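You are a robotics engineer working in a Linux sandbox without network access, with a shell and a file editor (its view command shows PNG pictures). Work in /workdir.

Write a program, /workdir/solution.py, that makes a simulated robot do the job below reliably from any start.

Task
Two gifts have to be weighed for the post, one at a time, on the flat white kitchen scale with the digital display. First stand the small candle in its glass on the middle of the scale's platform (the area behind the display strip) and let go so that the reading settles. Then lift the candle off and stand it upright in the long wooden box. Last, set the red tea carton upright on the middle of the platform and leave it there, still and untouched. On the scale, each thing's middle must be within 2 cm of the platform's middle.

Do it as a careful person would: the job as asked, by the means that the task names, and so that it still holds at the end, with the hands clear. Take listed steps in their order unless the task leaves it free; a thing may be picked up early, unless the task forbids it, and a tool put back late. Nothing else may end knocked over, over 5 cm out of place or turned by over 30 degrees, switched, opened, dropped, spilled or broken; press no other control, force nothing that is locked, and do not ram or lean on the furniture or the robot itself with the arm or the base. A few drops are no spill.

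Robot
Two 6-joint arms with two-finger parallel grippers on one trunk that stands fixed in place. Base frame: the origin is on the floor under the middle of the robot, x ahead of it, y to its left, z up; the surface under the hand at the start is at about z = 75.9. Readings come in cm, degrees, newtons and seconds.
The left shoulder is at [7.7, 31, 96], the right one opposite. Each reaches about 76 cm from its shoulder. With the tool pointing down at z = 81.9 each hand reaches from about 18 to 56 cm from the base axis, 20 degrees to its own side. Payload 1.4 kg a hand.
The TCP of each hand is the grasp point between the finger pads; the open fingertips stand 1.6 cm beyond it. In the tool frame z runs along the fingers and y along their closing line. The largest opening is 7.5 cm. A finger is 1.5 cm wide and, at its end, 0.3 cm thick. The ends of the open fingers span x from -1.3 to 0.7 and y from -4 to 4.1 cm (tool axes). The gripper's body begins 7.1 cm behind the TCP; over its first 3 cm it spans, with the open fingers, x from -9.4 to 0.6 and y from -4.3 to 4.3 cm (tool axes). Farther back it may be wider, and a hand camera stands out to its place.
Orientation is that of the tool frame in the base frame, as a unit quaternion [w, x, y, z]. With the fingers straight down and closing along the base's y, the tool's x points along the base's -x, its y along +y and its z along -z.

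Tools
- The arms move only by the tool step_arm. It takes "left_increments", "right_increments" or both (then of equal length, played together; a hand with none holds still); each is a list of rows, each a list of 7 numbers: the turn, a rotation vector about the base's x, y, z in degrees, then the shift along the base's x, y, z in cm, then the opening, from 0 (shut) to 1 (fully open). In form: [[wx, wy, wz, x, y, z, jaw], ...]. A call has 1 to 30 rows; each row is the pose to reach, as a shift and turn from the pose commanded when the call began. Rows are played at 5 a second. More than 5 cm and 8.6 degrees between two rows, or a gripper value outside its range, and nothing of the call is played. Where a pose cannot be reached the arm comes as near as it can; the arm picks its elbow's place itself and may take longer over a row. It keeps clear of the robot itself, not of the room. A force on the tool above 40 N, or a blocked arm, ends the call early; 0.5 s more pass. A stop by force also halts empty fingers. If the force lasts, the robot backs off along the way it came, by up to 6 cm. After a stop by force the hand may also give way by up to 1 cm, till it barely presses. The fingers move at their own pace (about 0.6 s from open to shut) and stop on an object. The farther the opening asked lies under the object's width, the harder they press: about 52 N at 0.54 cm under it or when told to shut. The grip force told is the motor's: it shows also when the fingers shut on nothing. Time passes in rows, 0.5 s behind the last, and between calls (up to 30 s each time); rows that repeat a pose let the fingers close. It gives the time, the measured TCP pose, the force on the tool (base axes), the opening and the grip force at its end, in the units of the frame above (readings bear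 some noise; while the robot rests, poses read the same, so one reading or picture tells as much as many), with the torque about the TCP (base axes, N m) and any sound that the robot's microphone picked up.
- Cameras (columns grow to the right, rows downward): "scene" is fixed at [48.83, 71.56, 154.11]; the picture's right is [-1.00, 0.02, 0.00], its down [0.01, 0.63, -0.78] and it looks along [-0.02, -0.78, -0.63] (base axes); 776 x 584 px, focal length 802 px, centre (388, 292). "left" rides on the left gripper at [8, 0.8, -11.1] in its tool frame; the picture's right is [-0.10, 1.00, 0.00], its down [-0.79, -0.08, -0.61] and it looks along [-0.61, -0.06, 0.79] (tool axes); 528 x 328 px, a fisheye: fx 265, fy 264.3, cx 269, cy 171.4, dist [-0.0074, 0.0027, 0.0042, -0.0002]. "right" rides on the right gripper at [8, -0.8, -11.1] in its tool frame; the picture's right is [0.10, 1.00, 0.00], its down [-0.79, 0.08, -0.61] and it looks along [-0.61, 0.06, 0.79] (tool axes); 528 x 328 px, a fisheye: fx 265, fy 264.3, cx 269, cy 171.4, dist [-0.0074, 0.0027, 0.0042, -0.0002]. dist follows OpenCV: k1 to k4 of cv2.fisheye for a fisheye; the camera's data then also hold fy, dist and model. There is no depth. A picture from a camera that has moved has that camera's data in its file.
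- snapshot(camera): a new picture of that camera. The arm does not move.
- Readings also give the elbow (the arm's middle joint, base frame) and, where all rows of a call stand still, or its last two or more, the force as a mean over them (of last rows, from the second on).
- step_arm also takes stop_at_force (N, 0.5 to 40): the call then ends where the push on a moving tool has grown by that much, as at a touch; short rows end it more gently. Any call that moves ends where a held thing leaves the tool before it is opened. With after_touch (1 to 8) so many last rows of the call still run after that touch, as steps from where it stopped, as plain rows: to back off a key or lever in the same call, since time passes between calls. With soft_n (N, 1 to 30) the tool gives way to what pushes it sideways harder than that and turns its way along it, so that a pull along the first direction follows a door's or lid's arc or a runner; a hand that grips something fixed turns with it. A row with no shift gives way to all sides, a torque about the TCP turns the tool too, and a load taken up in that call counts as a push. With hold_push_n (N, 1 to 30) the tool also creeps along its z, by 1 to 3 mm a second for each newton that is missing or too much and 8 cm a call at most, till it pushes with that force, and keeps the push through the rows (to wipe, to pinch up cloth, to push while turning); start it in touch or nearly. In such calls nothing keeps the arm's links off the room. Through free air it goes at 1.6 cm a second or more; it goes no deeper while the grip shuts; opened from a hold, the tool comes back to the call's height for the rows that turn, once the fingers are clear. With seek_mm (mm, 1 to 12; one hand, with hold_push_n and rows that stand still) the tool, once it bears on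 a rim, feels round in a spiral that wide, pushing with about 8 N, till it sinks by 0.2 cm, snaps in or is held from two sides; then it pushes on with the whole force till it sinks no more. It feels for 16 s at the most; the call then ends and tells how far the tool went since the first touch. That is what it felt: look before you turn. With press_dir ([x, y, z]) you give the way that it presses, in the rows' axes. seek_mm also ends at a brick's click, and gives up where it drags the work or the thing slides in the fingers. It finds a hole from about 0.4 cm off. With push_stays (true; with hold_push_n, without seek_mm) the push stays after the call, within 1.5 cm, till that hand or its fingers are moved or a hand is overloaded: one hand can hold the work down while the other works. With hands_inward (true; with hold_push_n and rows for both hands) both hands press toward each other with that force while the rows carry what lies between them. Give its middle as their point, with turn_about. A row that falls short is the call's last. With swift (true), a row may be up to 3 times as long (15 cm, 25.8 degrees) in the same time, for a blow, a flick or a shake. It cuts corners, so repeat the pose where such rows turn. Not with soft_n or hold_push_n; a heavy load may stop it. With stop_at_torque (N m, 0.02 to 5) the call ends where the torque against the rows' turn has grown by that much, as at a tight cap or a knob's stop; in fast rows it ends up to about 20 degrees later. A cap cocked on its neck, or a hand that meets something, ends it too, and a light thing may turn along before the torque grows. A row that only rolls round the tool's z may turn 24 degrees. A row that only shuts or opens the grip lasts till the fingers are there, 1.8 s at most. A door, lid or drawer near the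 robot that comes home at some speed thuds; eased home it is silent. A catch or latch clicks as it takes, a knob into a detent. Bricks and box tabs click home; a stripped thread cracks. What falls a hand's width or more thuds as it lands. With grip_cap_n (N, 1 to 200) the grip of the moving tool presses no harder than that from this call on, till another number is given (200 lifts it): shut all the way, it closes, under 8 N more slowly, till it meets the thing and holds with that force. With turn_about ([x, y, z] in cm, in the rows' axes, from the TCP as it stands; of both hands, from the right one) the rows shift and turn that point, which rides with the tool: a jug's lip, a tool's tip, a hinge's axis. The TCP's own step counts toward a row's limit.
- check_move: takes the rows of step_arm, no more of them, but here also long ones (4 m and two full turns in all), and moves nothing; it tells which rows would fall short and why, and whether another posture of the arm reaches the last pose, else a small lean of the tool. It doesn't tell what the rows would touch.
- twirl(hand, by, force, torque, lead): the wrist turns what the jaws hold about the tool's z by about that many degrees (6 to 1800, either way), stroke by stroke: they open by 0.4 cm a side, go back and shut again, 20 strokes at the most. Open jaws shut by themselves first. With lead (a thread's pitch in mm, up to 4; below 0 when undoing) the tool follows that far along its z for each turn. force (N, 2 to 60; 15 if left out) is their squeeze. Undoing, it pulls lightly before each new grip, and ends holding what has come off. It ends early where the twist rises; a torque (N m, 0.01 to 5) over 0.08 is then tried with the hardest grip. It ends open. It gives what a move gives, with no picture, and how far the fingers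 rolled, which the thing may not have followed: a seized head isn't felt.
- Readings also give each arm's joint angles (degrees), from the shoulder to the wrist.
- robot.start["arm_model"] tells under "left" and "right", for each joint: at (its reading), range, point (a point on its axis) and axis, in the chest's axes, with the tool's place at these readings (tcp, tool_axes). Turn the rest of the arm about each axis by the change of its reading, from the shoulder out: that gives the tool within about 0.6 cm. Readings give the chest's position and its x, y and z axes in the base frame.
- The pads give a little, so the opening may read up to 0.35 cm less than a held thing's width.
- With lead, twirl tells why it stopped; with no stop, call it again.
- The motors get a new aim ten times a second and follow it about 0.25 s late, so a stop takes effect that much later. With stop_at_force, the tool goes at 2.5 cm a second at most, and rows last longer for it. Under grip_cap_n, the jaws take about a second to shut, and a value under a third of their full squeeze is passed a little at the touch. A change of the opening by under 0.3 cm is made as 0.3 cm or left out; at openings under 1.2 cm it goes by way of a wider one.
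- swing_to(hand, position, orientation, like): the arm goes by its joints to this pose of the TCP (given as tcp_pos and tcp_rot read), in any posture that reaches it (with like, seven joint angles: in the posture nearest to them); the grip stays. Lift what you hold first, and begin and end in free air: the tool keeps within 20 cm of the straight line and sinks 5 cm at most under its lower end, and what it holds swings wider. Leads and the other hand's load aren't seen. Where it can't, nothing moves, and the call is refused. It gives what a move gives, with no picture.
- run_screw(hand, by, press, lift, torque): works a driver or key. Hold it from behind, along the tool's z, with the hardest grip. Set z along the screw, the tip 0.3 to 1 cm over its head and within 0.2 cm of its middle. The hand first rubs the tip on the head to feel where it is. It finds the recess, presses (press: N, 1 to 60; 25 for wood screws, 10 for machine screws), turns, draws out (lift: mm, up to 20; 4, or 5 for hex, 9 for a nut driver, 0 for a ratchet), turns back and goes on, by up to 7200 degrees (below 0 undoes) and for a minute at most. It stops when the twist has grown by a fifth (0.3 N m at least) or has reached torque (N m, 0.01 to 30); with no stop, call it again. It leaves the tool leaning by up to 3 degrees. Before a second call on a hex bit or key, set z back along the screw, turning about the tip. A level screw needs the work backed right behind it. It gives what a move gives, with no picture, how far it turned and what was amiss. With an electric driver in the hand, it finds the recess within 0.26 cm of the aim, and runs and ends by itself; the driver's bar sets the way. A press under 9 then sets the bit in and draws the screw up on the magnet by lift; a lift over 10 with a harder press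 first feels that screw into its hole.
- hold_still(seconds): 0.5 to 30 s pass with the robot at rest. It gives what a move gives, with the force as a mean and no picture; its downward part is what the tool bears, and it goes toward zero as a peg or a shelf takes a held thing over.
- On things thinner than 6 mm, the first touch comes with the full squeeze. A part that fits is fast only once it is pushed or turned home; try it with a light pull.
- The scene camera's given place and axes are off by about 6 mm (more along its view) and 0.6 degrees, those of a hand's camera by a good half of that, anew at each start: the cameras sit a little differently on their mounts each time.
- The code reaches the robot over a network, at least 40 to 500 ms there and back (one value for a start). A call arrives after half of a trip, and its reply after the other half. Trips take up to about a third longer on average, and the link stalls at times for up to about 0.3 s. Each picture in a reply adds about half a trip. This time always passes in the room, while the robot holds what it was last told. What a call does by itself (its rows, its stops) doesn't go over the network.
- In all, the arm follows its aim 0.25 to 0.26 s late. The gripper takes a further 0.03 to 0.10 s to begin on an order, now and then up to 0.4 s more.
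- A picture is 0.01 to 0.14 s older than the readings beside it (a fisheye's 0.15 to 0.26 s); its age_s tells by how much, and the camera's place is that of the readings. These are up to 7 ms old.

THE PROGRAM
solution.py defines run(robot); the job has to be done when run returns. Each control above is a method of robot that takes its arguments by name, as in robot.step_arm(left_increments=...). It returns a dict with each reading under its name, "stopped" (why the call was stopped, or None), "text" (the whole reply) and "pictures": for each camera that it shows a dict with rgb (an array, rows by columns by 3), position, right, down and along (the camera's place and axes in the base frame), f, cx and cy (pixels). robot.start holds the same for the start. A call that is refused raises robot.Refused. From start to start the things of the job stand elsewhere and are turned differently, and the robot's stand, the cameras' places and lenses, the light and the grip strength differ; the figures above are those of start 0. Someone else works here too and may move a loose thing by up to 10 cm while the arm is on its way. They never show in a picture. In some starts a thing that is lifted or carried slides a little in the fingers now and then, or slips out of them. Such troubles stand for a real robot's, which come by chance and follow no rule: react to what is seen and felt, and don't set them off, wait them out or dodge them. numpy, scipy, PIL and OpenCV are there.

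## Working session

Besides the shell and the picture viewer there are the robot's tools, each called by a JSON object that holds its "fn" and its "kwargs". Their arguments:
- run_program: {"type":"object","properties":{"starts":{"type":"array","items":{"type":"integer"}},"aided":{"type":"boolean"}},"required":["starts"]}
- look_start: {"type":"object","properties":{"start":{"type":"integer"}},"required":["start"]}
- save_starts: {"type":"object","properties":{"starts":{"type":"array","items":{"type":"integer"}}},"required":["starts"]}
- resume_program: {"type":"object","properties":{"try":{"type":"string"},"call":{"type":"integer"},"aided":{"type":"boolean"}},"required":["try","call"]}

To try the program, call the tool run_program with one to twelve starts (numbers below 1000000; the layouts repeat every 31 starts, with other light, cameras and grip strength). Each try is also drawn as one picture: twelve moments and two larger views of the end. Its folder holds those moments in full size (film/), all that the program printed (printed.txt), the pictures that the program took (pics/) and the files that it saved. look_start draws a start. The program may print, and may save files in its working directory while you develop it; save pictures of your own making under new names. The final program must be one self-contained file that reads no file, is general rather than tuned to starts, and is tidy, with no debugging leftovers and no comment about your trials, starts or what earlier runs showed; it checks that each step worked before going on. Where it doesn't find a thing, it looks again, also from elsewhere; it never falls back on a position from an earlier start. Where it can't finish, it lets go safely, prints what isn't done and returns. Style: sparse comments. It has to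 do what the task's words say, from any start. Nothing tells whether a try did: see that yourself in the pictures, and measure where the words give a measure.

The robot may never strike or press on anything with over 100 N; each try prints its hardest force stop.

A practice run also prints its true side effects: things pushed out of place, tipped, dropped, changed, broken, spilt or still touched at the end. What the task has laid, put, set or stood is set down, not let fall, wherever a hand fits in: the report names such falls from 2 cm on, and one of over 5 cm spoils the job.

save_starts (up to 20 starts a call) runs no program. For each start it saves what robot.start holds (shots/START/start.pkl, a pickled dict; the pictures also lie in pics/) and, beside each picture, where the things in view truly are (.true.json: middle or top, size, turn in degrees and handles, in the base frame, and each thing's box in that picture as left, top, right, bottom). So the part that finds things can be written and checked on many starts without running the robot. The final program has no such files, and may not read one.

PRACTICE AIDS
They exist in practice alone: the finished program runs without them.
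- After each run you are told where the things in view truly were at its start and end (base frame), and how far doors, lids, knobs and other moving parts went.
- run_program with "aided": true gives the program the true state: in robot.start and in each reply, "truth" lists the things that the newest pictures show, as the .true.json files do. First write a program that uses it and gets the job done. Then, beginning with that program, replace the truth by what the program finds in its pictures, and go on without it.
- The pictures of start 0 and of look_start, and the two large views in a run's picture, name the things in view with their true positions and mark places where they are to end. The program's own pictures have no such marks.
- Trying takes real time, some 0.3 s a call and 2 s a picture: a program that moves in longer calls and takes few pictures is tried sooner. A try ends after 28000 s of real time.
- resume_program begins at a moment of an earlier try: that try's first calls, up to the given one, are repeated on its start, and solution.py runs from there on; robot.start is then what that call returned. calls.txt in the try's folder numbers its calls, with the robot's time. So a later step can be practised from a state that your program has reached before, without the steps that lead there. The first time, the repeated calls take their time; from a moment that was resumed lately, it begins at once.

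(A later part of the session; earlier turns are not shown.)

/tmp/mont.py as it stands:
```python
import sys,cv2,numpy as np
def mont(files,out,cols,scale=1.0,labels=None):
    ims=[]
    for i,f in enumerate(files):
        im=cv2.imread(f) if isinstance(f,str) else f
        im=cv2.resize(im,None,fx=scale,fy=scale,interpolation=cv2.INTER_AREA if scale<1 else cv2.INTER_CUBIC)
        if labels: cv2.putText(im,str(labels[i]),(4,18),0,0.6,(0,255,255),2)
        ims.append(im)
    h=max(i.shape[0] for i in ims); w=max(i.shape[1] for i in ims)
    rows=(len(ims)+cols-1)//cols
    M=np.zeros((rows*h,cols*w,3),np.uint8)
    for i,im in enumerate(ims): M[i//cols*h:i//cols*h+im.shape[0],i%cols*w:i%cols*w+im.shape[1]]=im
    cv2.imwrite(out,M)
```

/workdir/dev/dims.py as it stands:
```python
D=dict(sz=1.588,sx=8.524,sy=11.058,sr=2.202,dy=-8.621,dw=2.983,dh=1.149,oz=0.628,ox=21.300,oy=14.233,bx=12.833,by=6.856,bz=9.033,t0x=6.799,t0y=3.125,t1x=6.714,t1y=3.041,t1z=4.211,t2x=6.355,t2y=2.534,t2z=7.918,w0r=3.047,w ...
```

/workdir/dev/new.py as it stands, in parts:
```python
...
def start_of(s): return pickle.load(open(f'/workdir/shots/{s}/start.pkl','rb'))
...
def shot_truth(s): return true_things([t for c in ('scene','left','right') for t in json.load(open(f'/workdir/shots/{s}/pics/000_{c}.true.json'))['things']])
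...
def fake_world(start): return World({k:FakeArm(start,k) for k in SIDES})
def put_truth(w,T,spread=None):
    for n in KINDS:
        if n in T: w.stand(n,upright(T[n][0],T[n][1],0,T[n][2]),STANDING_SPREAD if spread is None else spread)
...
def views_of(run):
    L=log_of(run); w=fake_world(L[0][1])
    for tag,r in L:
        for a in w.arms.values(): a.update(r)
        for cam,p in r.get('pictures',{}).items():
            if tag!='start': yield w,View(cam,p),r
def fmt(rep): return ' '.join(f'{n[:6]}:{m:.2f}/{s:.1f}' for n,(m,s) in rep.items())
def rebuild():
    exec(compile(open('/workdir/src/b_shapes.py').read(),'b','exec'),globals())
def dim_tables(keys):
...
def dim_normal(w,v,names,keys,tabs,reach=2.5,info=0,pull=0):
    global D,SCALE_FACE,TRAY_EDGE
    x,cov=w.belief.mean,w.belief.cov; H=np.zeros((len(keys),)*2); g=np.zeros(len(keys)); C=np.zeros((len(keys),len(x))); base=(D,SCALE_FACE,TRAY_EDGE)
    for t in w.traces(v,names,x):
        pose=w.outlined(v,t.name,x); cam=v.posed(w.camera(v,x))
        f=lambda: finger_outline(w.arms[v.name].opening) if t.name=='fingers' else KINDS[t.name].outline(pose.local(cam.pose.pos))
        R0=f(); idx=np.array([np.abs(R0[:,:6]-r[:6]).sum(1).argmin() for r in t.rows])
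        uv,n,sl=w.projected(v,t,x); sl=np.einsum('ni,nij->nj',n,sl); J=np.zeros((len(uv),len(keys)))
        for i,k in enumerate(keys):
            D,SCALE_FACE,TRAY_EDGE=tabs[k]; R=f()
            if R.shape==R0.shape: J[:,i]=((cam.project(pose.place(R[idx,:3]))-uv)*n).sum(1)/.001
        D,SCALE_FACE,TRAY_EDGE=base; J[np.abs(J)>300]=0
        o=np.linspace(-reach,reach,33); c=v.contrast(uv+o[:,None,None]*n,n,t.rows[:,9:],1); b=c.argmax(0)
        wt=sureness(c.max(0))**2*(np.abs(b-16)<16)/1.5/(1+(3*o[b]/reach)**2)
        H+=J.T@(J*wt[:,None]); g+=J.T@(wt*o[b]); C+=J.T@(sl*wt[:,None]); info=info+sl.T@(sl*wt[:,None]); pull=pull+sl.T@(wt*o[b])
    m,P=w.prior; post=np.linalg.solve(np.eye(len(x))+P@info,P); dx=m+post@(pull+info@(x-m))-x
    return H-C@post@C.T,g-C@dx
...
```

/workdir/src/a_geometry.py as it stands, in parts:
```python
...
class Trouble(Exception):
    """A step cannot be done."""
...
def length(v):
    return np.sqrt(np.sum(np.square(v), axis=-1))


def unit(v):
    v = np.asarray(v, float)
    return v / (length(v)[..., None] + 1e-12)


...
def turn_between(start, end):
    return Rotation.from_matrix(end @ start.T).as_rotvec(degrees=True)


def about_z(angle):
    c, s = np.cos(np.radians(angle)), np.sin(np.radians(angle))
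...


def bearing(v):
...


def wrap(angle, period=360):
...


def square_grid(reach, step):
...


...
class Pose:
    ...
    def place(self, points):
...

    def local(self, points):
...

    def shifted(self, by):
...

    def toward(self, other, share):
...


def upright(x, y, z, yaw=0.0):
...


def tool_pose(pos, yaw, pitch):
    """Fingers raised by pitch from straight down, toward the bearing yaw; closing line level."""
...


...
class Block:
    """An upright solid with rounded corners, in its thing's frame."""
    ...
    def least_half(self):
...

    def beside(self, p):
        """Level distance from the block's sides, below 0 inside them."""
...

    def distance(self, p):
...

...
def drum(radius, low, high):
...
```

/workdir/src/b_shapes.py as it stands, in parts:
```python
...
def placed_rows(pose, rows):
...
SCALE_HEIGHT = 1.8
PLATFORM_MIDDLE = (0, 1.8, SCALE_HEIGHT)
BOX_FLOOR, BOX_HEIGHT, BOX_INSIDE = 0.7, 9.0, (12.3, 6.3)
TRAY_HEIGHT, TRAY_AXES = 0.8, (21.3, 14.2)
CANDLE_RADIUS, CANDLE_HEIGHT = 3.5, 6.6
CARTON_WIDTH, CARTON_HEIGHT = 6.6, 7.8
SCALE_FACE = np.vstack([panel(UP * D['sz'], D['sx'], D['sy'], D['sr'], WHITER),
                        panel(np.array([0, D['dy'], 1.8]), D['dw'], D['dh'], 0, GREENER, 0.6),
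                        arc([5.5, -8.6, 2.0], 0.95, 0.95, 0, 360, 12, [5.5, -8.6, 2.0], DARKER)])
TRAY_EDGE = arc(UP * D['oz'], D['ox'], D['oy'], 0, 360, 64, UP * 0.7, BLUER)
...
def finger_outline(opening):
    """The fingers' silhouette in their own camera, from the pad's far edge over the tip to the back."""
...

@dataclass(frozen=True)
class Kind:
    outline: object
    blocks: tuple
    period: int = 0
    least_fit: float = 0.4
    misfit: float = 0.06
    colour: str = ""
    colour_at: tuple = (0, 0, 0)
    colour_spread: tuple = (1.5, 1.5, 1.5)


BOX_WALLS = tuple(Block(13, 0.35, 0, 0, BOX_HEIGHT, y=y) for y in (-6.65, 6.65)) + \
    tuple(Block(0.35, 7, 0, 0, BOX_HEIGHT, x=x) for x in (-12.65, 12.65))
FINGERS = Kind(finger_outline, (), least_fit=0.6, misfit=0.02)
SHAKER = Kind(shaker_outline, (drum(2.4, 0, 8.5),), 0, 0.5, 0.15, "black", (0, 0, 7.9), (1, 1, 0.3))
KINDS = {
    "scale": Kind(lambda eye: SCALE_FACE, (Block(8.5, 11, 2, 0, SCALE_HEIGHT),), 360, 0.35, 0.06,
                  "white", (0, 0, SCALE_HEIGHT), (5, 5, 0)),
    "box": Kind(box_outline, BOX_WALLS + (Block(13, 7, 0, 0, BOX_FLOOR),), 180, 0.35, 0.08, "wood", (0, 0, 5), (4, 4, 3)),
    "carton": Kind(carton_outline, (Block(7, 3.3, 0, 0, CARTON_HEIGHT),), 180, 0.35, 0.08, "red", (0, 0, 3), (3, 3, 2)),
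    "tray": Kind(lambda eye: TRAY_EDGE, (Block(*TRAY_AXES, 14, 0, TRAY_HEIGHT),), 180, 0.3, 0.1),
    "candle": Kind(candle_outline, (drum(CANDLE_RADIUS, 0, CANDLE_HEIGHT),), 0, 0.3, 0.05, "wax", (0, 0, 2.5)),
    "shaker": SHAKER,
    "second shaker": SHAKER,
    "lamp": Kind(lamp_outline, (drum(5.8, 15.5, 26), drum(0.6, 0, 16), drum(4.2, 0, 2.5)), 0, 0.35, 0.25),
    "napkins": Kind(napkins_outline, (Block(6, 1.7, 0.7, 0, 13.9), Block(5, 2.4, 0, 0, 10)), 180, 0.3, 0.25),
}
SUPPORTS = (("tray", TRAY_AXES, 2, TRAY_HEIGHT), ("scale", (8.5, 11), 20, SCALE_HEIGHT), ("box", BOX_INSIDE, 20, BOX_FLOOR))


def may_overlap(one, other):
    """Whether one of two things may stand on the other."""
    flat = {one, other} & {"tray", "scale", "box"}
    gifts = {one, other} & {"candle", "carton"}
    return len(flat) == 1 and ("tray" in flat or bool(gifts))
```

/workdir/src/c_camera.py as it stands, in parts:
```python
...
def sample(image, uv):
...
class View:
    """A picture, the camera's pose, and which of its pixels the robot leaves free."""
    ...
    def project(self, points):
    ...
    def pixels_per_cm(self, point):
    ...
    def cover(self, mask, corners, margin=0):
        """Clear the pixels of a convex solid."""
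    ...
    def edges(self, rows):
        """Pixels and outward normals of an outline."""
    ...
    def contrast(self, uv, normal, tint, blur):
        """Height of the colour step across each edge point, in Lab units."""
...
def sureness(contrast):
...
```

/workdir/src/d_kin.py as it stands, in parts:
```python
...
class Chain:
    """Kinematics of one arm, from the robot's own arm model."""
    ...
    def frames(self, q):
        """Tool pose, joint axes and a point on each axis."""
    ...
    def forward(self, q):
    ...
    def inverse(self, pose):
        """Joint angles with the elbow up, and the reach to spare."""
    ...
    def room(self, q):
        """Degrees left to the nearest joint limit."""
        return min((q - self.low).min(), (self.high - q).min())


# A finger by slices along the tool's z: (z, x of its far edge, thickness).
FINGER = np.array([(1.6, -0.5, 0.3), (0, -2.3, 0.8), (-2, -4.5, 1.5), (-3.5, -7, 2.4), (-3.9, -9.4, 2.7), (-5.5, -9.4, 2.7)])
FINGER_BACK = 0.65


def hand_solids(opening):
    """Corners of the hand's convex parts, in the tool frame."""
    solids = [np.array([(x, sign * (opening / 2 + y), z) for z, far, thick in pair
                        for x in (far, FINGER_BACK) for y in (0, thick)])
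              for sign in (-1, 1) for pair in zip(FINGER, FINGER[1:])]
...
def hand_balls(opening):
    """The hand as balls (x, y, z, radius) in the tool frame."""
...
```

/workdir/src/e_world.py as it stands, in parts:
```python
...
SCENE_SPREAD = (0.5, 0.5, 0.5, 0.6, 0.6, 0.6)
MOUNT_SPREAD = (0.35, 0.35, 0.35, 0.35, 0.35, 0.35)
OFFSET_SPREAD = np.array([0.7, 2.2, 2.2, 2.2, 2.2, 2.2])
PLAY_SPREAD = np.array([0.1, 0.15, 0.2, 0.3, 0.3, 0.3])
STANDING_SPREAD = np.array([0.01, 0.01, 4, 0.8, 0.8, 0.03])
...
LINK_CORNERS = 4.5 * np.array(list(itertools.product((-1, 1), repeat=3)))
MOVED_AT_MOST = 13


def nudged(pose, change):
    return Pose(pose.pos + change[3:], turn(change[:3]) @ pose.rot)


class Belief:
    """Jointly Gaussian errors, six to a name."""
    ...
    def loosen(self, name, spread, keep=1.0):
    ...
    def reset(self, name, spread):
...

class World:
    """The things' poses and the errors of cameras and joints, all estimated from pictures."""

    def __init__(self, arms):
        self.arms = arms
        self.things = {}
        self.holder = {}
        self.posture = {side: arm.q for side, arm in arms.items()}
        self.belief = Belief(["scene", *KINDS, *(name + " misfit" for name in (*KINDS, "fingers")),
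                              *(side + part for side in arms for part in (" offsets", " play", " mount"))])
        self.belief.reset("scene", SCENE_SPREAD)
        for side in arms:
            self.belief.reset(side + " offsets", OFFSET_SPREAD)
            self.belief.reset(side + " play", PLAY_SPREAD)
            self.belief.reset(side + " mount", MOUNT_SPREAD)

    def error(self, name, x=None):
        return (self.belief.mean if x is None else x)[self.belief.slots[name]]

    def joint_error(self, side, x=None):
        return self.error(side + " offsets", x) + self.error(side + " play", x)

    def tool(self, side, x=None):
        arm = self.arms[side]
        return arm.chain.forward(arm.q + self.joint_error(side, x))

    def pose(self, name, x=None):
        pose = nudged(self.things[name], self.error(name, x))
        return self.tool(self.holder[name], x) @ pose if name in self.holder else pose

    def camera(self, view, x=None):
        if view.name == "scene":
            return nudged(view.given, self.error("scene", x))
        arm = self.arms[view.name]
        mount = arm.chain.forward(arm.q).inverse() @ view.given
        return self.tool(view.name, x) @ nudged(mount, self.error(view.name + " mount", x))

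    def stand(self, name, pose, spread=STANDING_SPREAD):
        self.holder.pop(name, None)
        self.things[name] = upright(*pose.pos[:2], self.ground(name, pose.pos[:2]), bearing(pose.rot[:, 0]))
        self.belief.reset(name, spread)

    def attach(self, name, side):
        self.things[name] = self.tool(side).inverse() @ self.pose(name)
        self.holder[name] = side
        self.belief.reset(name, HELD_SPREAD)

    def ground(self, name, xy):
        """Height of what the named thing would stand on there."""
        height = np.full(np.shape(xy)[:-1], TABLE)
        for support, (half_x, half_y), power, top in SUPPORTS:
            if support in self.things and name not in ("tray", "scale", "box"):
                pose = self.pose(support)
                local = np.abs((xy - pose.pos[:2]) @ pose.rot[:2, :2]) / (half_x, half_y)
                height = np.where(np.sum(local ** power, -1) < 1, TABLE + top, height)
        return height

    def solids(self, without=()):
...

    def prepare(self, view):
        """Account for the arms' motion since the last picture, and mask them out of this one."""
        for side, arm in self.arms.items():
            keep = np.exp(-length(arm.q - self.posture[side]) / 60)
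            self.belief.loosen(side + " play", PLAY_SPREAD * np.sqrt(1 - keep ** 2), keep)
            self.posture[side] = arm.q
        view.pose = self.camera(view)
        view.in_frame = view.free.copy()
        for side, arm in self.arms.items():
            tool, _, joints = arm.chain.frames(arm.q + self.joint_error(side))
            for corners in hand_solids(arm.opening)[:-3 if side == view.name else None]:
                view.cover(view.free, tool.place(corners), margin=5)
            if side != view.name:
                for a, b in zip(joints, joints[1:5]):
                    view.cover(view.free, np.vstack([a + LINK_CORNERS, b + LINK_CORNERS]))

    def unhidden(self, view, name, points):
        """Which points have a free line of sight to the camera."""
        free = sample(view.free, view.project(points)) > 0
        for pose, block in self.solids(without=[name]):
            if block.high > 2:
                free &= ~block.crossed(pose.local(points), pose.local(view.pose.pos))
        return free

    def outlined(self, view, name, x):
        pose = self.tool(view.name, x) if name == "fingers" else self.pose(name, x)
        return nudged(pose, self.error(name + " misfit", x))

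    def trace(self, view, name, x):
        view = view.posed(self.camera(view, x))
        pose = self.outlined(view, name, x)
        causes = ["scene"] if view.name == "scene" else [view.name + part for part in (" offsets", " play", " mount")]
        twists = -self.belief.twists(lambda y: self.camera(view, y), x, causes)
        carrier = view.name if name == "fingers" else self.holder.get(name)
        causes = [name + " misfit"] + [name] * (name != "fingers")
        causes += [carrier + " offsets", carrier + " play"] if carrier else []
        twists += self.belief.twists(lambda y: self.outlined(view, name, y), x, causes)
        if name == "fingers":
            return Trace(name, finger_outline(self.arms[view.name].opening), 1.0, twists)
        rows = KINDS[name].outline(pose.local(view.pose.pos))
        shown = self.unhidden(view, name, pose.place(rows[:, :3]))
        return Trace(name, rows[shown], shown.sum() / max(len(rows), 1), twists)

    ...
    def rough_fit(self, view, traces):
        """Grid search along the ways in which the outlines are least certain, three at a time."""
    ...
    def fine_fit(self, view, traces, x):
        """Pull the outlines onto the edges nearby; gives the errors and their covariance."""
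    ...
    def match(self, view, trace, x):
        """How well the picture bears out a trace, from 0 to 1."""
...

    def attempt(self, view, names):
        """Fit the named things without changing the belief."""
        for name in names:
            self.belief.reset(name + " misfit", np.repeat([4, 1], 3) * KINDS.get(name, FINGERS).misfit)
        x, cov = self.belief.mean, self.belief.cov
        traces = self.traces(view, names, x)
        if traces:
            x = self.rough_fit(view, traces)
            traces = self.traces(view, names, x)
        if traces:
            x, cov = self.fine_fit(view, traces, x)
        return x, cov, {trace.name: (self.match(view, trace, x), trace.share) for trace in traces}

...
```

View /tmp/v/b.png

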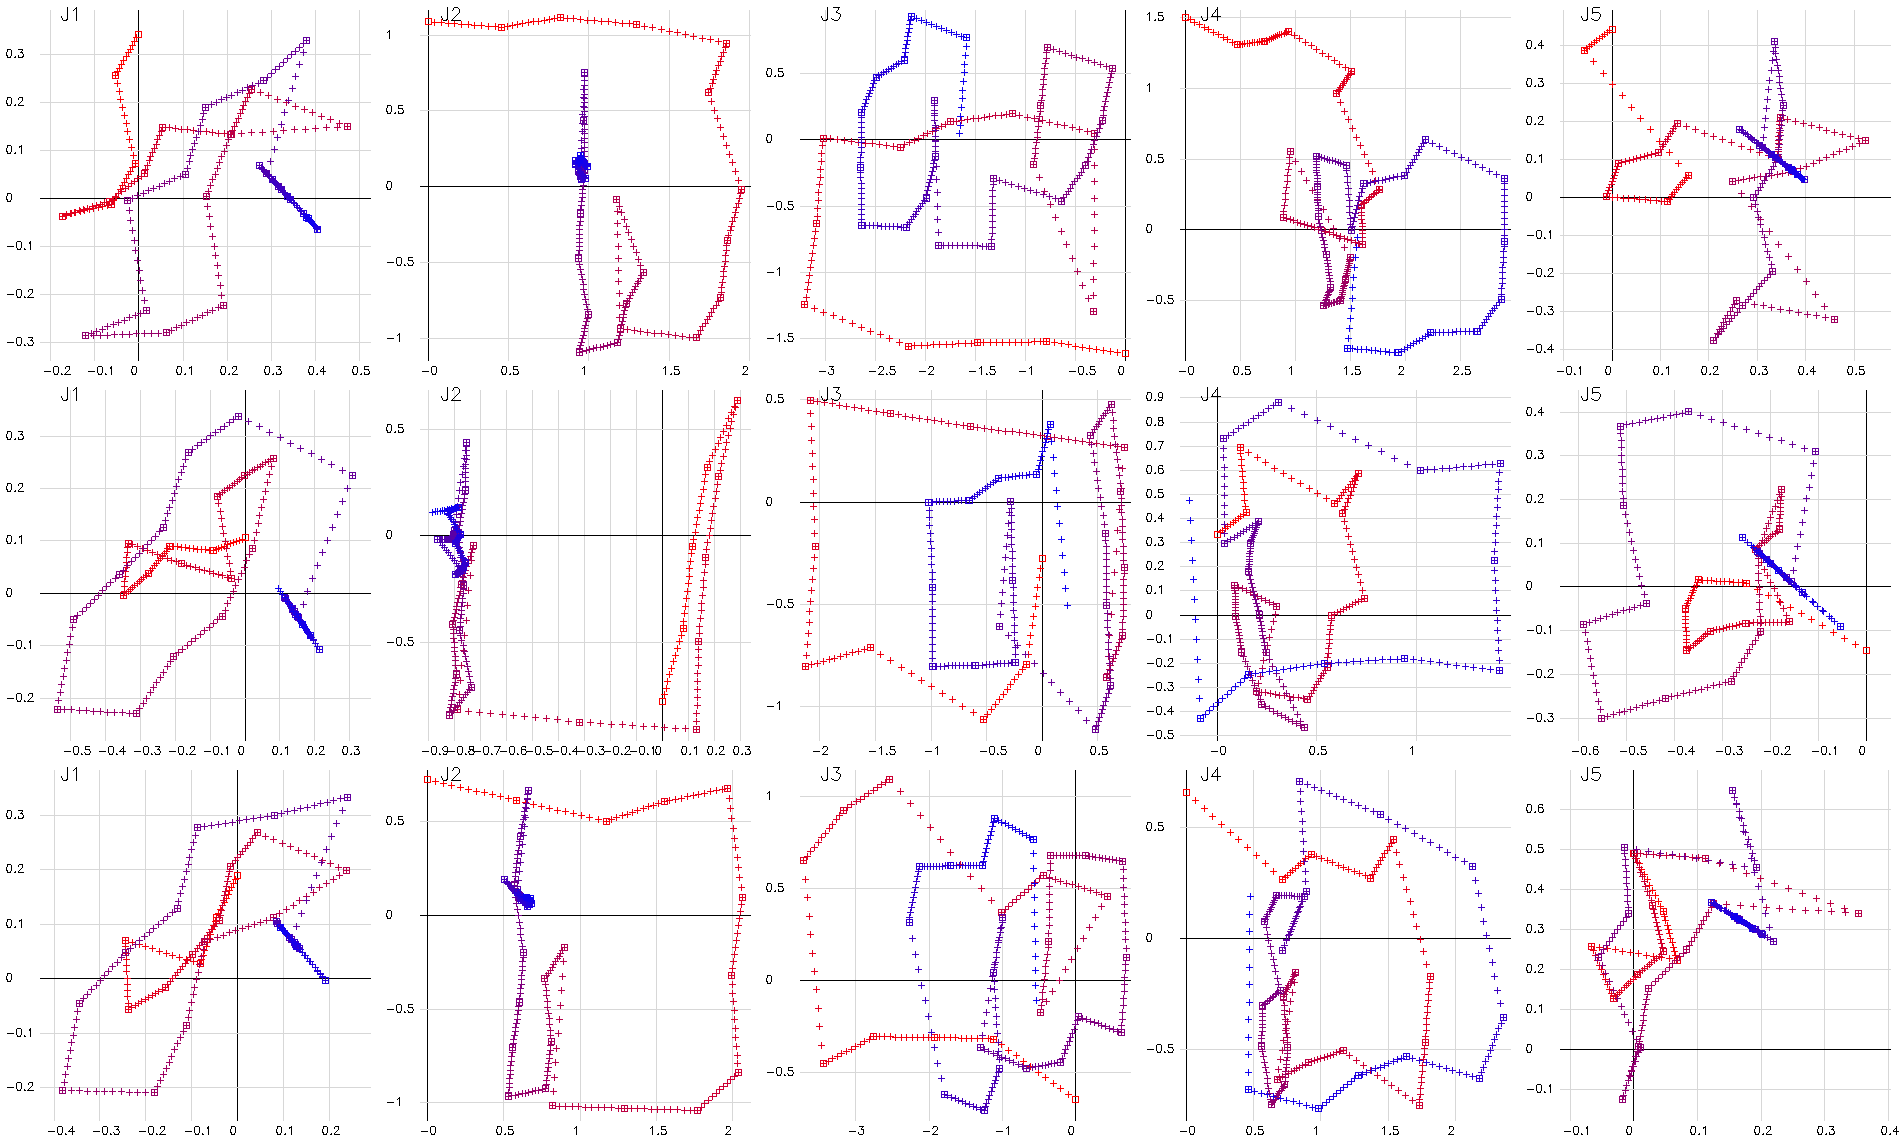

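```bash
cd /workdir && python3 - <<'E'
p='/workdir/src/e_world.py'; s=open(p).read()
a=s.index('class World:'); b=s.index('    def stand(self')
s=s[:a]+'''class World:
    """The things' poses and the errors of cameras and joints, all estimated from pictures."""

    def __init__(self, arms):
        self.arms = arms
        self.things = {}
        self.holder = {}
        self.posture = {side: arm.q for side, arm in arms.items()}
        self.belief = Belief(["scene", *KINDS, *(name + " misfit" for name in (*KINDS, "fingers")),
                              *(side + part for side in arms for part in (" offsets", " play", " mount"))])
        self.forget_calibration()

    def forget_calibration(self):
        self.mount_known = set()
        self.belief.reset("scene", SCENE_SPREAD)
        for side in self.arms:
            self.belief.reset(side + " offsets", OFFSET_SPREAD)
            self.belief.reset(side + " play", PLAY_SPREAD)
            self.belief.reset(side + " mount", MOUNT_SPREAD)

    def error(self, name, x=None):
        return (self.belief.mean if x is None else x)[self.belief.slots[name]]

    def play_kept(self, side, q):
        return np.exp(-length(q - self.posture[side]) / 60)

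    def joint_error(self, side, q, x=None):
        return self.error(side + " offsets", x) + self.play_kept(side, q) * self.error(side + " play", x)

    def tool(self, side, q=None, x=None):
        """Where the tool truly is at these joint readings."""
        q = self.arms[side].q if q is None else q
        return self.arms[side].chain.forward(q + self.joint_error(side, q, x))

    def readings_for(self, side, pose):
        """Joint readings at which the tool truly has this pose, and the reach to spare."""
        q, slack = self.arms[side].chain.inverse(pose)
        return q - self.joint_error(side, q - self.error(side + " offsets")), slack

    def pose(self, name, x=None):
        pose = nudged(self.things[name], self.error(name, x))
        return self.tool(self.holder[name], x=x) @ pose if name in self.holder else pose

    def camera(self, view, x=None):
        if view.name == "scene":
            return nudged(view.given, self.error("scene", x))
        return self.tool(view.name, view.q, x) @ nudged(view.mount, self.error(view.name + " mount", x))

'''+s[b:]
a=s.index('    def prepare(self'); b=s.index('    def unhidden(')
s=s[:a]+'''    def view(self, camera, picture):
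        """A fresh picture with the robot masked out."""
        view = View(camera, picture)
        if camera != "scene":
            arm = self.arms[camera]
            view.q, view.opening = arm.q, arm.opening
            view.mount = arm.chain.forward(arm.q).inverse() @ view.given
        view.pose = self.camera(view)
        for side, arm in self.arms.items():
            tool, _, joints = arm.chain.frames(arm.q + self.joint_error(side, arm.q))
            for corners in hand_solids(arm.opening)[:-3 if side == camera else None]:
                view.cover(view.free, tool.place(corners), margin=5)
            if side != camera:
                for a, b in zip(joints, joints[1:5]):
                    view.cover(view.free, np.vstack([a + LINK_CORNERS, b + LINK_CORNERS]))
        return view

    def turn_to(self, view):
        """Let the joints' play change with the way that the arm has come for this picture."""
        if view.name != "scene":
            keep = self.play_kept(view.name, view.q)
            self.belief.loosen(view.name + " play", PLAY_SPREAD * np.sqrt(1 - keep ** 2), keep)
            self.posture[view.name] = view.q

'''+s[b:]
s=s.replace('self.tool(view.name, x) if name == "fingers"','self.tool(view.name, view.q, x) if name == "fingers"').replace('finger_outline(self.arms[view.name].opening)','finger_outline(view.opening)')
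a=s.index('    def attempt(self')
s=s[:a]+'''    def attempt(self, view, names, rough=True):
        """Fit the named things; gives the errors, their covariance and the things that the picture bears out."""
        self.turn_to(view)
        for name in names:
            self.belief.reset(name + " misfit", np.repeat([4, 1], 3) * KINDS.get(name, FINGERS).misfit)
        while True:
            x, cov = self.belief.mean.copy(), self.belief.cov
            traces = self.traces(view, names, x)
            if traces and rough:
                x = self.rough_fit(view, traces)
                traces = self.traces(view, names, x)
            if traces:
                x, cov = self.fine_fit(view, traces, x)
            view.matches = {t.name: (self.match(view, t, x), t.share) for t in traces} #DEV
            names = [t.name for t in traces if self.match(view, t, x) >= KINDS.get(t.name, FINGERS).least_fit]
            if len(names) == len(traces):
                view.pose = self.camera(view, x)
                return x, cov, {t.name: t.share for t in traces}

    def fit(self, view, names=None, rough=True):
        """Learn from a picture; gives the share in view of each thing that it bears out."""
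        if names is None and view.name not in ("scene", *self.mount_known) and self.fit(view, ["fingers"]):
            self.mount_known.add(view.name)
        self.belief.mean, self.belief.cov, seen = self.attempt(view, names or list(self.things), rough)
        return seen

    # ------------------------------------------------------------ searching

    def scan(self, views, name, spots, yaws, blur_cm, hiding=False):
        """Evidence for upright poses at spots that lie close together: (evidence, x, y, yaw) each."""
        feet = np.c_[spots, self.ground(name, spots)]
        middle = feet.mean(0)
        scores = []
        for yaw in yaws:
            pose, evidence = upright(*middle, yaw), np.zeros(len(spots))
            for view in views:
                rows = KINDS[name].outline(pose.local(view.pose.pos))
                rows = placed_rows(pose, rows[::1 + len(rows) // 70])
                uv = view.project(rows[:, :3] + (feet - middle)[:, None])
                free = sample(view.free, uv) > 0
                if hiding:
                    free &= self.unhidden(view, name, rows[:, :3])
                blur = blur_cm * view.pixels_per_cm(middle)
                sure = sureness(view.contrast(uv, view.edges(rows)[1], rows[:, 9:], blur))
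                evidence += np.sum((sure - CHANCE) * free, 1) / max(len(rows), 1)
            scores.append(np.c_[evidence, spots, np.full(len(spots), yaw)])
        return np.vstack(scores)

    def polish(self, views, name, row, spacing):
        """The best pose near a scan's row."""
        yaws = row[3] + 7 * spacing * np.arange(-2, 3) if KINDS[name].period else [0]
        finer = self.scan(views, name, row[1:3] + square_grid(3, 1) * spacing, yaws, 0.8 * spacing, hiding=True)
        return finer[np.argmax(finer[:, 0])]

    def likely_spots(self, views, name, spots):
        """The spots that are in view, have the thing's colour and are not taken by another thing."""
        kind = KINDS[name]
        marks = np.c_[spots, self.ground(name, spots)] + kind.colour_at
        patch = marks[:, None] + np.vstack([np.eye(3), -np.eye(3)]) * kind.colour_spread
        likely = np.zeros(len(spots), bool)
        for view in views:
            mask = view.colour(kind.colour) if kind.colour else view.free
            likely |= sample(mask, view.project(patch)).mean(1) > 0.3
        for other in self.things:
            if other != name and other not in self.holder and not may_overlap(name, other):
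                apart = KINDS[other].blocks[-1].beside(self.pose(other).local(marks))
                likely &= apart > kind.blocks[-1].least_half() - 1.5
        return spots[likely]

    def search(self, views, name, centre, reach):
        """The best pose of a thing within reach of a point, as a scan's row."""
        kind = KINDS[name]
        step = 1.5 if kind.period else 0.8
        spots = square_grid(reach, step)
        spots = self.likely_spots(views, name, centre + spots[length(spots) <= reach])
        found = [np.zeros(4)]
        if len(spots):
            tiles = np.unique(spots // 12, axis=0, return_inverse=True)[1].ravel()
            yaws = np.arange(0, kind.period or 1, 10)
            scores = np.vstack([self.scan(views, name, spots[tiles == t], yaws, step / 2) for t in range(tiles.max() + 1)])
            while len(scores) and len(found) <= 8:
                best = scores[np.argmax(scores[:, 0])]
                scores = scores[(length(scores[:, 1:3] - best[1:3]) > 2 * step)
                                | (np.abs(wrap(scores[:, 3] - best[3], kind.period or 360)) > 25)]
                found.append(self.polish(views, name, self.polish(views, name, best, 0.4 * step), 0.15 * step))
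        self.found = sorted(found, key=lambda row: -row[0]) #DEV
        return max(found, key=lambda row: row[0])

    def find(self, views, name, spread=STANDING_SPREAD):
        """Search the whole table for a thing; the table set is looked for on its tray."""
        centre, reach = TABLE_AREA
        if name in TABLE_SET and "tray" in self.things:
            centre, reach = self.pose("tray").pos[:2], TRAY_AXES[0]
        evidence, x, y, yaw = self.search(views, name, centre, reach)
        note(f"find {name} in {[v.name for v in views]}", *self.found[:3]) #DEV
        if evidence >= KINDS[name].least_evidence:
            self.stand(name, upright(x, y, 0, yaw), spread)
        return evidence >= KINDS[name].least_evidence

    def survey(self, views):
        """Find everything afresh: large things first, to calibrate the cameras, then all in all pictures."""
        self.things.clear()
        for view in views:
            self.fit(view)
            for name in LANDMARKS:
                if name not in self.things and self.find([view], name, STANDING_SPREAD * (1, 1, 2, 5, 5, 1)):
                    if name not in self.fit(view, [name], rough=False):
                        del self.things[name]
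        for view in views:
            self.attempt(view, list(self.things))
        self.things.clear()
        for name in KINDS:
            self.find(views, name)
        self.forget_calibration()
        for view in views:
            self.fit(view)

    def update(self, views, watched):
        """Follow things that have been moved, then learn from the pictures; gives each one's share in view."""
        for view in views:
            self.attempt(view, list(self.things))
        for name in watched:
            if name in self.things and name not in self.holder:
                pose = self.pose(name)
                staying = self.polish(views, name, np.r_[0, pose.pos[:2], bearing(pose.rot[:, 0])], 0.15)
                best = self.search(views, name, pose.pos[:2], MOVED_AT_MOST)
                if best[0] > max(staying[0] + 0.08, KINDS[name].least_evidence):
                    note(f"MOVED {name}", staying, best) #DEV
                    self.stand(name, upright(*best[1:3], 0, best[3]))
        seen = {}
        for view in views:
            for name, share in self.fit(view).items():
                seen[name] = max(share, seen.get(name, 0))
        return seen


'''
s=s.replace("MOVED_AT_MOST = 13\n",'''MOVED_AT_MOST = 13
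TABLE_AREA = (np.array([55.0, 0.0]), 55)
CHANCE = 0.25
LANDMARKS = ("scale", "box", "carton", "tray")
TABLE_SET = ("lamp", "napkins", "shaker", "second shaker")
''')
open(p,'w').write(s)

p='/workdir/src/b_shapes.py'; s=open(p).read()
a=s.index('@dataclass(frozen=True)\nclass Kind'); b=s.index('SUPPORTS =')
s=s[:a]+'''@dataclass(frozen=True)
class Kind:
    outline: object
    blocks: tuple
    period: int = 0
    least_fit: float = 0.35
    least_evidence: float = 0.2
    misfit: float = 0.06
    colour: str = ""
    colour_at: tuple = (0, 0, 0)
    colour_spread: tuple = (1.5, 1.5, 1.5)


BOX_WALLS = tuple(Block(13, 0.35, 0, 0, BOX_HEIGHT, y=y) for y in (-6.65, 6.65)) + \\
    tuple(Block(0.35, 7, 0, 0, BOX_HEIGHT, x=x) for x in (-12.65, 12.65))
FINGERS = Kind(finger_outline, (), least_fit=0.6, misfit=0.02)
SHAKER = Kind(shaker_outline, (drum(2.4, 0, 8.5),), least_fit=0.4, least_evidence=0.3, misfit=0.15,
              colour="black", colour_at=(0, 0, 7.7), colour_spread=(1, 1, 0.3))
KINDS = {
    "scale": Kind(lambda eye: SCALE_FACE, (Block(8.5, 11, 2, 0, SCALE_HEIGHT),), 360,
                  colour="white", colour_at=(0, 0, SCALE_HEIGHT), colour_spread=(5, 5, 0)),
    "box": Kind(box_outline, BOX_WALLS + (Block(13, 7, 0, 0, BOX_FLOOR),), 180, least_fit=0.4, misfit=0.08,
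                colour="wood", colour_at=(0, 0, 5), colour_spread=(4, 4, 3)),
    "carton": Kind(carton_outline, (Block(7, 3.3, 0, 0, CARTON_HEIGHT),), 180, least_fit=0.4, misfit=0.08,
                   colour="red", colour_at=(0, 0, 3), colour_spread=(3, 3, 2)),
    "tray": Kind(lambda eye: TRAY_EDGE, (Block(*TRAY_AXES, 14, 0, TRAY_HEIGHT),), 180, least_evidence=0.12, misfit=0.1),
    "lamp": Kind(lamp_outline, (drum(6, 15, 26), drum(0.6, 0, 16), drum(4, 0, 2.5)), least_fit=0.3, misfit=0.25,
                 colour="white", colour_at=(0, 0, 21), colour_spread=(3, 3, 3)),
    "napkins": Kind(napkins_outline, (Block(5.9, 1.7, 0.7, 0, 13.9), Block(5, 2.4, 0, 0, 10)), 180, misfit=0.25,
                    colour="white", colour_at=(0, 0, 8), colour_spread=(1, 1, 4)),
    "shaker": SHAKER,
    "second shaker": SHAKER,
    "candle": Kind(candle_outline, (drum(CANDLE_RADIUS, 0, CANDLE_HEIGHT),), least_fit=0.3, least_evidence=0.15,
                   misfit=0.05, colour="wax", colour_at=(0, 0, 2.5)),
}
'''+s[b:]
open(p,'w').write(s)
E
cat > src/f_arm.py <<'E'
# ---------------------------------------------------------------- driving the soft joints

STIFFNESS = np.array([80.0, 80, 80, 10, 10, 10])  # N m per radian
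FRICTION_LAG = np.array([0.2, 0.2, 0.6, 0.42, 0.3, 0.3])
SHOULDER_LAG_PER_CM = 0.0135
RESIDUAL_LIMIT = np.array([0.4, 0.8, 0.9, 1.2, 0.6, 0.6])
MAX_ROWS = 30


class Interrupted(Exception):
    """The present attempt has gone wrong and has to be made again."""


class Arm:
    """One arm, driven in joint readings; its aim leads by what friction and load hold back."""

    def __init__(self, robot, side):
        self.robot, self.side = robot, side
        self.chain = Chain(robot.start, side)
        self.read(robot.start)
        self.aim = self.q
        self.jaw = 1.0
        self.load = 0.0
        self.way = np.zeros(6)
        self.residual = {-1: np.zeros(6), 1: np.zeros(6)}

    def read(self, reply):
        rot = Rotation.from_quat(np.roll(reply[self.side + "_tcp_rot"], -1)).as_matrix()
        self.q = self.chain.inverse(Pose(np.array(reply[self.side + "_tcp_pos"], float), rot))[0]
        self.opening = reply[self.side + "_grip_width"]

    def lead(self, q, way, load):
        """How far the aim has to lie beyond joints that move this way under this load."""
        tool, axes, points = self.chain.frames(q)
        torque = np.sum(axes * np.cross(tool.pos - points, UP * load), -1) / 100
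        lag = FRICTION_LAG + SHOULDER_LAG_PER_CM * length((points[4] - points[1])[:2]) * (np.arange(6) == 1)
        return np.degrees(torque / STIFFNESS) + way * lag + sum((way == w) * self.residual[w] for w in (-1, 1))

    def play(self, aims, **options):
        """Send joint aims as rows, with rows put in between where two lie too far apart."""
        poses = [self.chain.forward(self.aim)]
        for aim in aims:
            last, pose = poses[-1], self.chain.forward(aim)
            count = int(max(length(pose.pos - last.pos) / 4.8, length(turn_between(last.rot, pose.rot)) / 8.3)) + 1
            poses += [last.toward(pose, (k + 1) / count) for k in range(count)]
        for first in range(0, len(poses) - 1, MAX_ROWS):
            origin, *part = poses[first:first + MAX_ROWS + 1]
            rows = [[*turn_between(origin.rot, p.rot).tolist(), *(p.pos - origin.pos).tolist(), self.jaw] for p in part]
            reply = self.robot.step_arm(**{self.side + "_increments": rows}, **options)
            self.read(reply)
            self.aim = self.chain.inverse(part[-1])[0]
            if reply["stopped"] or any("out of reach" in key for key in reply):
                self.aim, self.way = self.q, np.zeros(6)
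                note("STOPPED", reply["text"]) #DEV
                raise Interrupted(reply["stopped"] or "the arm fell short")

    def follow(self, path, load=None, in_touch=False):
        """Go through these joint readings, taking up or giving away load on the way."""
        loads = np.linspace(self.load, self.load if load is None else load, min(len(path), 3) + 1)[1:]
        way, driven = self.way.copy(), np.zeros(6, bool)
        idle_lead = self.aim - self.q - self.lead(self.q, way, self.load)
        turning_point, aims = self.q.copy(), []
        for i, q in enumerate(path):
            moves = np.abs(q - turning_point) > 0.03
            way[moves], turning_point[moves] = np.sign(q - turning_point)[moves], q[moves]
            driven |= moves
            self.load = loads[min(i, len(loads) - 1)]
            aims.append(self.chain.within_limits(q + self.lead(q, way, self.load) + idle_lead * ~driven))
        self.way = way
        self.play(aims + aims[-1:])
        missed = self.aim - self.q - self.lead(self.q, way, self.load)
        note(f"  follow {self.side} n={len(path)} miss", self.chain.forward(self.q).pos - self.chain.forward(path[-1]).pos, way * driven, missed, self.opening) #DEV
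        if not in_touch:
            for w, residual in self.residual.items():
                residual[:] = np.clip(residual + missed * (driven & (way == w)), -RESIDUAL_LIMIT, RESIDUAL_LIMIT)

    def correct(self, shift):
        """Shift the tool a little by the three stiff joints alone."""
        tool, axes, points = self.chain.frames(self.q)
        slopes = np.radians(np.cross(axes, tool.pos - points))[:3].T
        change = np.linalg.solve(slopes.T @ slopes + 0.003 * np.eye(3), slopes.T @ shift)
        self.follow([self.q + np.r_[change, 0, 0, 0]])

    def grip(self, jaw, force=None):
        self.jaw = jaw
        self.play([self.aim] * 4, **({"grip_cap_n": force} if force else {}))


E
cat > src/g_plan.py <<'E'
# ---------------------------------------------------------------- planning

STAND = (upright(0, 0, 0), Block(16, 43, 0, TABLE, 86.5))
FLOOR_BALL_LIMIT = TABLE
APPROACH = 11.0
LEAST_SLACK, LEAST_ROOM, LEAST_CLEARANCE = 0.5, 2.5, -0.4
TUCK_RADIUS, TUCK_HEIGHT = 27, 103


@dataclass(frozen=True)
class Gift:
    weight: float
    squeeze: float
    widths: tuple
    grip_heights: tuple


GIFTS = {"candle": Gift(2.2, 40, (6.3, 7.3), (4.4, 5.2)), "carton": Gift(0.6, 8, (5.0, 7.0), (4.8,))}


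@dataclass
class Stop:
    """A tool pose at a thing, and the way from there into the free."""
    pose: Pose
    away: np.ndarray
    cost: float

    def backed(self, distance):
        return self.pose.shifted(self.away * distance)


@dataclass
class Grasp:
    side: str
    yaw: float
    pitch: float
    height: float
    slope: float

    def stop(self, name, thing):
        """The grasp on a thing as it stands now; the carton is taken across its width."""
        yaw = self.yaw + (wrap(bearing(thing.rot[:, 0]) - self.yaw, 180) if KINDS[name].period else 0)
        return Stop(tool_pose(thing.pos + UP * self.height, yaw, self.pitch), way_out(yaw, self.slope), 0)


def way_out(yaw, slope):
    return about_z(yaw) @ [-np.cos(np.radians(slope)), 0, np.sin(np.radians(slope))]


def crowding(clearance):
    return np.maximum(2.5 - clearance, 0) ** 2


class Planner:
    """Grasps, places and routes for one arm among the things as they are known now."""

    def __init__(self, world, side):
        self.world, self.side = world, side
        self.chain = world.arms[side].chain
        self.solids = {name: [(world.pose(name), block) for block in KINDS[name].blocks]
                       for name in world.things if name not in world.holder}
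        self.hand = hand_balls(FULL_OPENING)

    def clearance(self, poses, balls, without=()):
        """Least gap to the surroundings at each pose."""
        points = np.array([pose.place(balls[:, :3]) for pose in poses])
        gap = points[..., 2] - TABLE
        middle = points.mean((0, 1))
        size = length(points - middle).max() + 8
        for pose, block in [STAND] + [s for name in self.solids if name not in without for s in self.solids[name]]:
            if block.distance(pose.local(middle)) < size:
                gap = np.minimum(gap, block.distance(pose.local(points)))
        return (gap - balls[:, 3]).min(1)

    def strain(self, pose):
        """Cost of a pose for the joints; infinite where they cannot take it."""
        q, slack = self.world.readings_for(self.side, pose)
        room, slack = self.chain.room(q), min(slack, self.chain.slack(q))
        if slack < LEAST_SLACK or room < LEAST_ROOM:
            return np.inf
        return 0.5 * max(2.5 - slack, 0) ** 2 + 0.03 * max(10 - room, 0) ** 2 + ((q[4] - 90) / 60) ** 2 + (q[5] / 120) ** 2

    def rate(self, name, thing, pose, yaw, slopes):
        """The best way in and out for the hand at a thing that stands at this pose."""
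        best = Stop(pose, UP, np.inf), 90
        strain = self.strain(pose)
        if strain < np.inf:
            body = self.hand[self.hand[:, 2] < -5]
            for slope in slopes:
                away = way_out(yaw, slope)
                poses = [pose.shifted(away * d) for d in (0, 2, 4.5, 7.5, APPROACH)]
                gaps = self.clearance(poses, self.hand, without=[name])
                own = min(KINDS[name].blocks[0].distance(thing.local(p.place(body[:, :3]))).min() for p in poses[:3])
                cost = strain + self.strain(poses[-1]) / 3 + crowding(gaps).mean() + crowding(gaps.min()) \
                    + crowding(own + 1) + ((slope - slopes[0]) / 60) ** 2
                if min(gaps.min(), own) > LEAST_CLEARANCE and cost < best[0].cost:
                    best = Stop(pose, away, cost), slope
        return best

    def yaws_toward(self, point, step):
        return bearing(point[:2] - self.chain.base[:2]) + np.arange(-90, 91, step)

    def grasps(self, name, pitch, height):
        """The cheapest grasp at this pitch and height, with its cost."""
        thing = self.world.pose(name)
        yaws = bearing(thing.rot[:, 0]) + np.array([0, 180]) if KINDS[name].period else self.yaws_toward(thing.pos, 7.5)
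        best = np.inf, None
        for yaw in yaws:
            stop, slope = self.rate(name, thing, tool_pose(thing.pos + UP * height, yaw, pitch), yaw, slopes_for(pitch))
            if stop.cost < best[0]:
                best = stop.cost, Grasp(self.side, yaw, pitch, height, slope)
        return best

    def placing(self, name, spots, held, pitch):
        """The cheapest way to stand a thing, held at this pose in the tool frame, on one of the spots."""
        best = Stop(None, UP, np.inf)
        load = load_balls(name, held)
        for spot, spot_cost in spots:
            for yaw in self.yaws_toward(spot, 15):
                pose = tool_pose(spot, yaw, pitch)
                pose = pose.shifted(spot - pose.place(held.pos))
                stop, _ = self.rate(name, pose @ held, pose, yaw, slopes_for(pitch))
                if stop.cost + spot_cost < best.cost:
                    above = [pose.shifted(UP * h) for h in (3, 6.5, self.height_to_clear(spot))]
                    gaps = np.minimum(self.clearance(above, self.hand, [name]), self.clearance(above, load, [name]))
                    stop.cost += spot_cost + crowding(gaps.min()) + self.strain(above[-1]) / 3
                    if gaps.min() > 0 and stop.cost < best.cost:
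                        best = stop
        return best

    def height_to_clear(self, spot):
        """How high above a spot the way down begins."""
        in_box = "box" in self.solids and self.solids["box"][-1][1].beside(self.world.pose("box").local(spot)) < 0
        return BOX_HEIGHT + 2 if in_box else 3.5

    # ------------------------------------------------------------ routes, as lists of joint readings

    def tucked(self, azimuth):
        pose = tool_pose([*(self.chain.base + about_z(azimuth)[:, 0] * TUCK_RADIUS)[:2], TUCK_HEIGHT], azimuth, 20)
        return self.chain.inverse(pose)[0]

    def straight(self, start, end):
        """Readings along a straight line between two poses."""
        count = int(max(length(end.pos - start.pos), length(turn_between(start.rot, end.rot)) / 2)) + 1
        return [self.world.readings_for(self.side, start.toward(end, (k + 1) / count))[0] for k in range(count)]

    def route_cost(self, path, balls):
        if min(self.chain.room(q) for q in path) < 1 or min(self.chain.slack(q) for q in path) < 0.15:
            return np.inf
        poses = [self.world.tool(self.side, q) for q in path]
        gaps = np.concatenate([self.clearance(poses[i:i + 8], balls) for i in range(0, len(poses), 8)])
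        if gaps.min() < min(gaps[0], gaps[-1], 0.8) - 0.5:
            return np.inf
        return crowding(gaps).sum() + 0.03 * len(path)

    def cheapest(self, paths, balls):
        costs = [self.route_cost(path, balls) for path in paths]
        note("  routes", np.array(costs)) #DEV
        if min(costs) == np.inf:
            raise Trouble("there is no free way for the arm")
        return paths[int(np.argmin(costs))]

    def travel(self, goal):
        """A route for the empty hand to these joint readings."""
        start, here = self.world.arms[self.side].q, self.world.tool(self.side)
        tucks = [self.tucked(self.chain.sign * q[0]) for q in (start, goal)]
        rises = [[]] + [self.straight(here, here.shifted(UP * h)) for h in (6, 14)]
        paths = [rise + joint_line([rise[-1] if rise else start, *via, goal])
                 for rise in rises for via in ([], tucks[:1], tucks[1:], tucks)]
        return self.cheapest(paths, self.hand + [0, 0, 0, 1])

    def carry(self, name, goal, away):
        """A low route for a held thing to this tool pose, keeping it upright."""
        here = self.world.tool(self.side)
        balls = np.vstack([self.hand, load_balls(name, here.inverse() @ self.world.pose(name))])
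        paths = []
        for rise, back in itertools.product((0, 2, 4.5, 8, 12, 16), (0, 5, 10)):
            level = max(here.pos[2], goal.pos[2]) + rise
            first = here.shifted(UP * (level - here.pos[2]) + back * unit(away * [1, 1, 0]))
            second = goal.shifted(UP * (level - goal.pos[2]))
            paths.append(self.straight(here, first) + self.straight(first, second) + self.straight(second, goal))
        return self.cheapest(paths, balls)


def slopes_for(pitch):
    return [90 - pitch] + [slope for slope in (10, 40, 65, 90) if abs(slope - 90 + pitch) > 12]


def load_balls(name, held):
    corners = KINDS[name].blocks[0].corners()
    corners = np.vstack([corners, corners[:12] * [0.5, 0.5, 1], corners[:12] + UP * 3.5])
    return np.c_[held.place(corners), np.zeros(len(corners))]


def joint_line(corners):
    return [a + (b - a) * (k + 1) / count for a, b in zip(corners, corners[1:])
            for count in [int(np.abs(b - a).max() / 1.5) + 1] for k in range(count)]


def paced(chain, start, path, speed):
    """One reading per row along a path, at up to speed cm a row, starting and ending gently."""
    path = np.array([start, *path])
    poses = [chain.forward(q) for q in path]
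    gone = np.cumsum([0] + [max(length(b.pos - a.pos), length(turn_between(a.rot, b.rot)) / 2, 1e-6)
                            for a, b in zip(poses, poses[1:])])
    count = int(gone[-1] / speed) + 3
    steps = np.minimum(np.minimum(np.arange(count) + 1, count - np.arange(count) - 0.3), 3)
    marks = np.cumsum(steps) / steps.sum() * gone[-1]
    return list(np.array([np.interp(marks, gone, column) for column in path.T]).T)


def plan_move(world, name, spots):
    """The arm and grasp that suit both where a thing stands and where it goes."""
    options = []
    for side, pitch, height in itertools.product(SIDES, range(0, 76, 5), GIFTS[name].grip_heights):
        planner = Planner(world, side)
        cost, grasp = planner.grasps(name, pitch, height)
        if grasp:
            options.append((cost + ((pitch - 25) / 40) ** 2 + 0.3 * (height - GIFTS[name].grip_heights[0]), grasp))
    best = np.inf, None
    for cost, grasp in sorted(options, key=lambda option: option[0]):
        if cost < best[0]:
            held = grasp.stop(name, world.pose(name)).pose.inverse() @ world.pose(name)
            total = cost + Planner(world, grasp.side).placing(name, spots, held, grasp.pitch).cost
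            if total < best[0]:
                best = total, grasp
    note("plan", name, best) #DEV
    return best[1]


E
python3 - <<'E'
p='/workdir/src/d_kin.py'; s=open(p).read()
s=s.replace('''        return min((q - self.low).min(), (self.high - q).min())
''','''        return min((q - self.low).min(), (self.high - q).min())

    def slack(self, q):
        """Reach left before the elbow is straight."""
        bend = max(np.radians(q[2]) - self.forearm_bend, 0)
        return (self.upper_arm + self.forearm) * (1 - np.cos(bend / 2))

    def within_limits(self, q):
        q = np.clip(q, self.low + 0.3, self.high - 0.3)
        q[2] = max(q[2], np.degrees(self.forearm_bend) + 6)
        return q
''')
open(p,'w').write(s)
p='/workdir/dev/new.py'; s=open(p).read()
s=s.replace("yield w,View(cam,p),r","yield w,w.view(cam,p),r").replace("w.arms[v.name].opening","v.opening")
s+='''
VERBOSE=True
def note(*a):
    if VERBOSE: print(*a)
def goal_spots(w,goal):
    if goal=='scale': return [(w.pose('scale').place(PLATFORM_MIDDLE),0)]
    return [(w.pose('box').place([x,0,BOX_FLOOR]),(x/7)**2) for x in (0,-3,3,-6,6)]
'''
open(p,'w').write(s)
E
cat > /tmp/p1.py <<'E'
exec(open('/workdir/dev/new.py').read())
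VERBOSE=False
st=start_of(0); c=Chain(st,'left'); print(c.low,c.high,np.degrees(c.forearm_bend),c.sign,Chain(st,'right').sign)
for s in map(int,sys.argv[1:]):
    st=start_of(s); w=fake_world(st); T=shot_truth(s); put_truth(w,T)
    if 'box' not in T: continue
    for name,goal in (('candle','scale'),('candle','box'),('carton','scale')):
        t=time.time(); sp=goal_spots(w,goal); g=plan_move(w,name,sp)
        if g is None: print(s,name,goal,'NONE'); w.stand(name,upright(*sp[0][0])); continue
        P=Planner(w,g.side); stop=g.stop(name,w.pose(name)); held=stop.pose.inverse()@w.pose(name); pl=P.placing(name,sp,held,g.pitch)
        f=lambda p:'gap %.1f slack %.1f room %.0f'%(P.clearance([p],P.hand,[name])[0],P.chain.inverse(p)[1],P.chain.room(P.chain.inverse(p)[0]))
        print(s,name,goal,g.side,'yaw %.0f pitch %d h %.1f slope %d'%(g.yaw,g.pitch,g.height,g.slope),f(stop.pose),'| yaw %.0f'%(bearing(pl.pose.rot[:,1])-90),pl.away,f(pl.pose),'%.1fs'%(time.time()-t))
        w.stand(name,pl.pose@held)
E
python3 /tmp/p1.py 0 1 3 4 5 26 28 2 13 17
```

```text
[-148.  -88.    2.  -88.    2. -118.] [173. 118. 175.  88. 178. 118.] 13.755263703102912 -1.0 1.0Traceback (most recent call last):
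  File "/tmp/p1.py", line 8, in <module>
    t=time.time(); sp=goal_spots(w,goal); g=plan_move(w,name,sp)
                                            ~~~~~~~~~^^^^^^^^^^^
  File "/workdir/src/g_plan.py", line 224, in plan_move
    total = cost + Planner(world, grasp.side).placing(name, spots, held, grasp.pitch).cost
                   ~~~~~~~~~~~~~~~~~~~~~~~~~~~~~~~~~~^^^^^^^^^^^^^^^^^^^^^^^^^^^^^^^^
  File "/workdir/src/g_plan.py", line 117, in placing
    load = load_balls(name, held)
  File "/workdir/src/g_plan.py", line 190, in load_balls
    corners = KINDS[name].blocks[0].corners()
              ^^^^^^^^^^^^^^^^^^^^^^^^^^^^^
AttributeError: 'Block' object has no attribute 'corners'. Did you mean: 'corner'?
```

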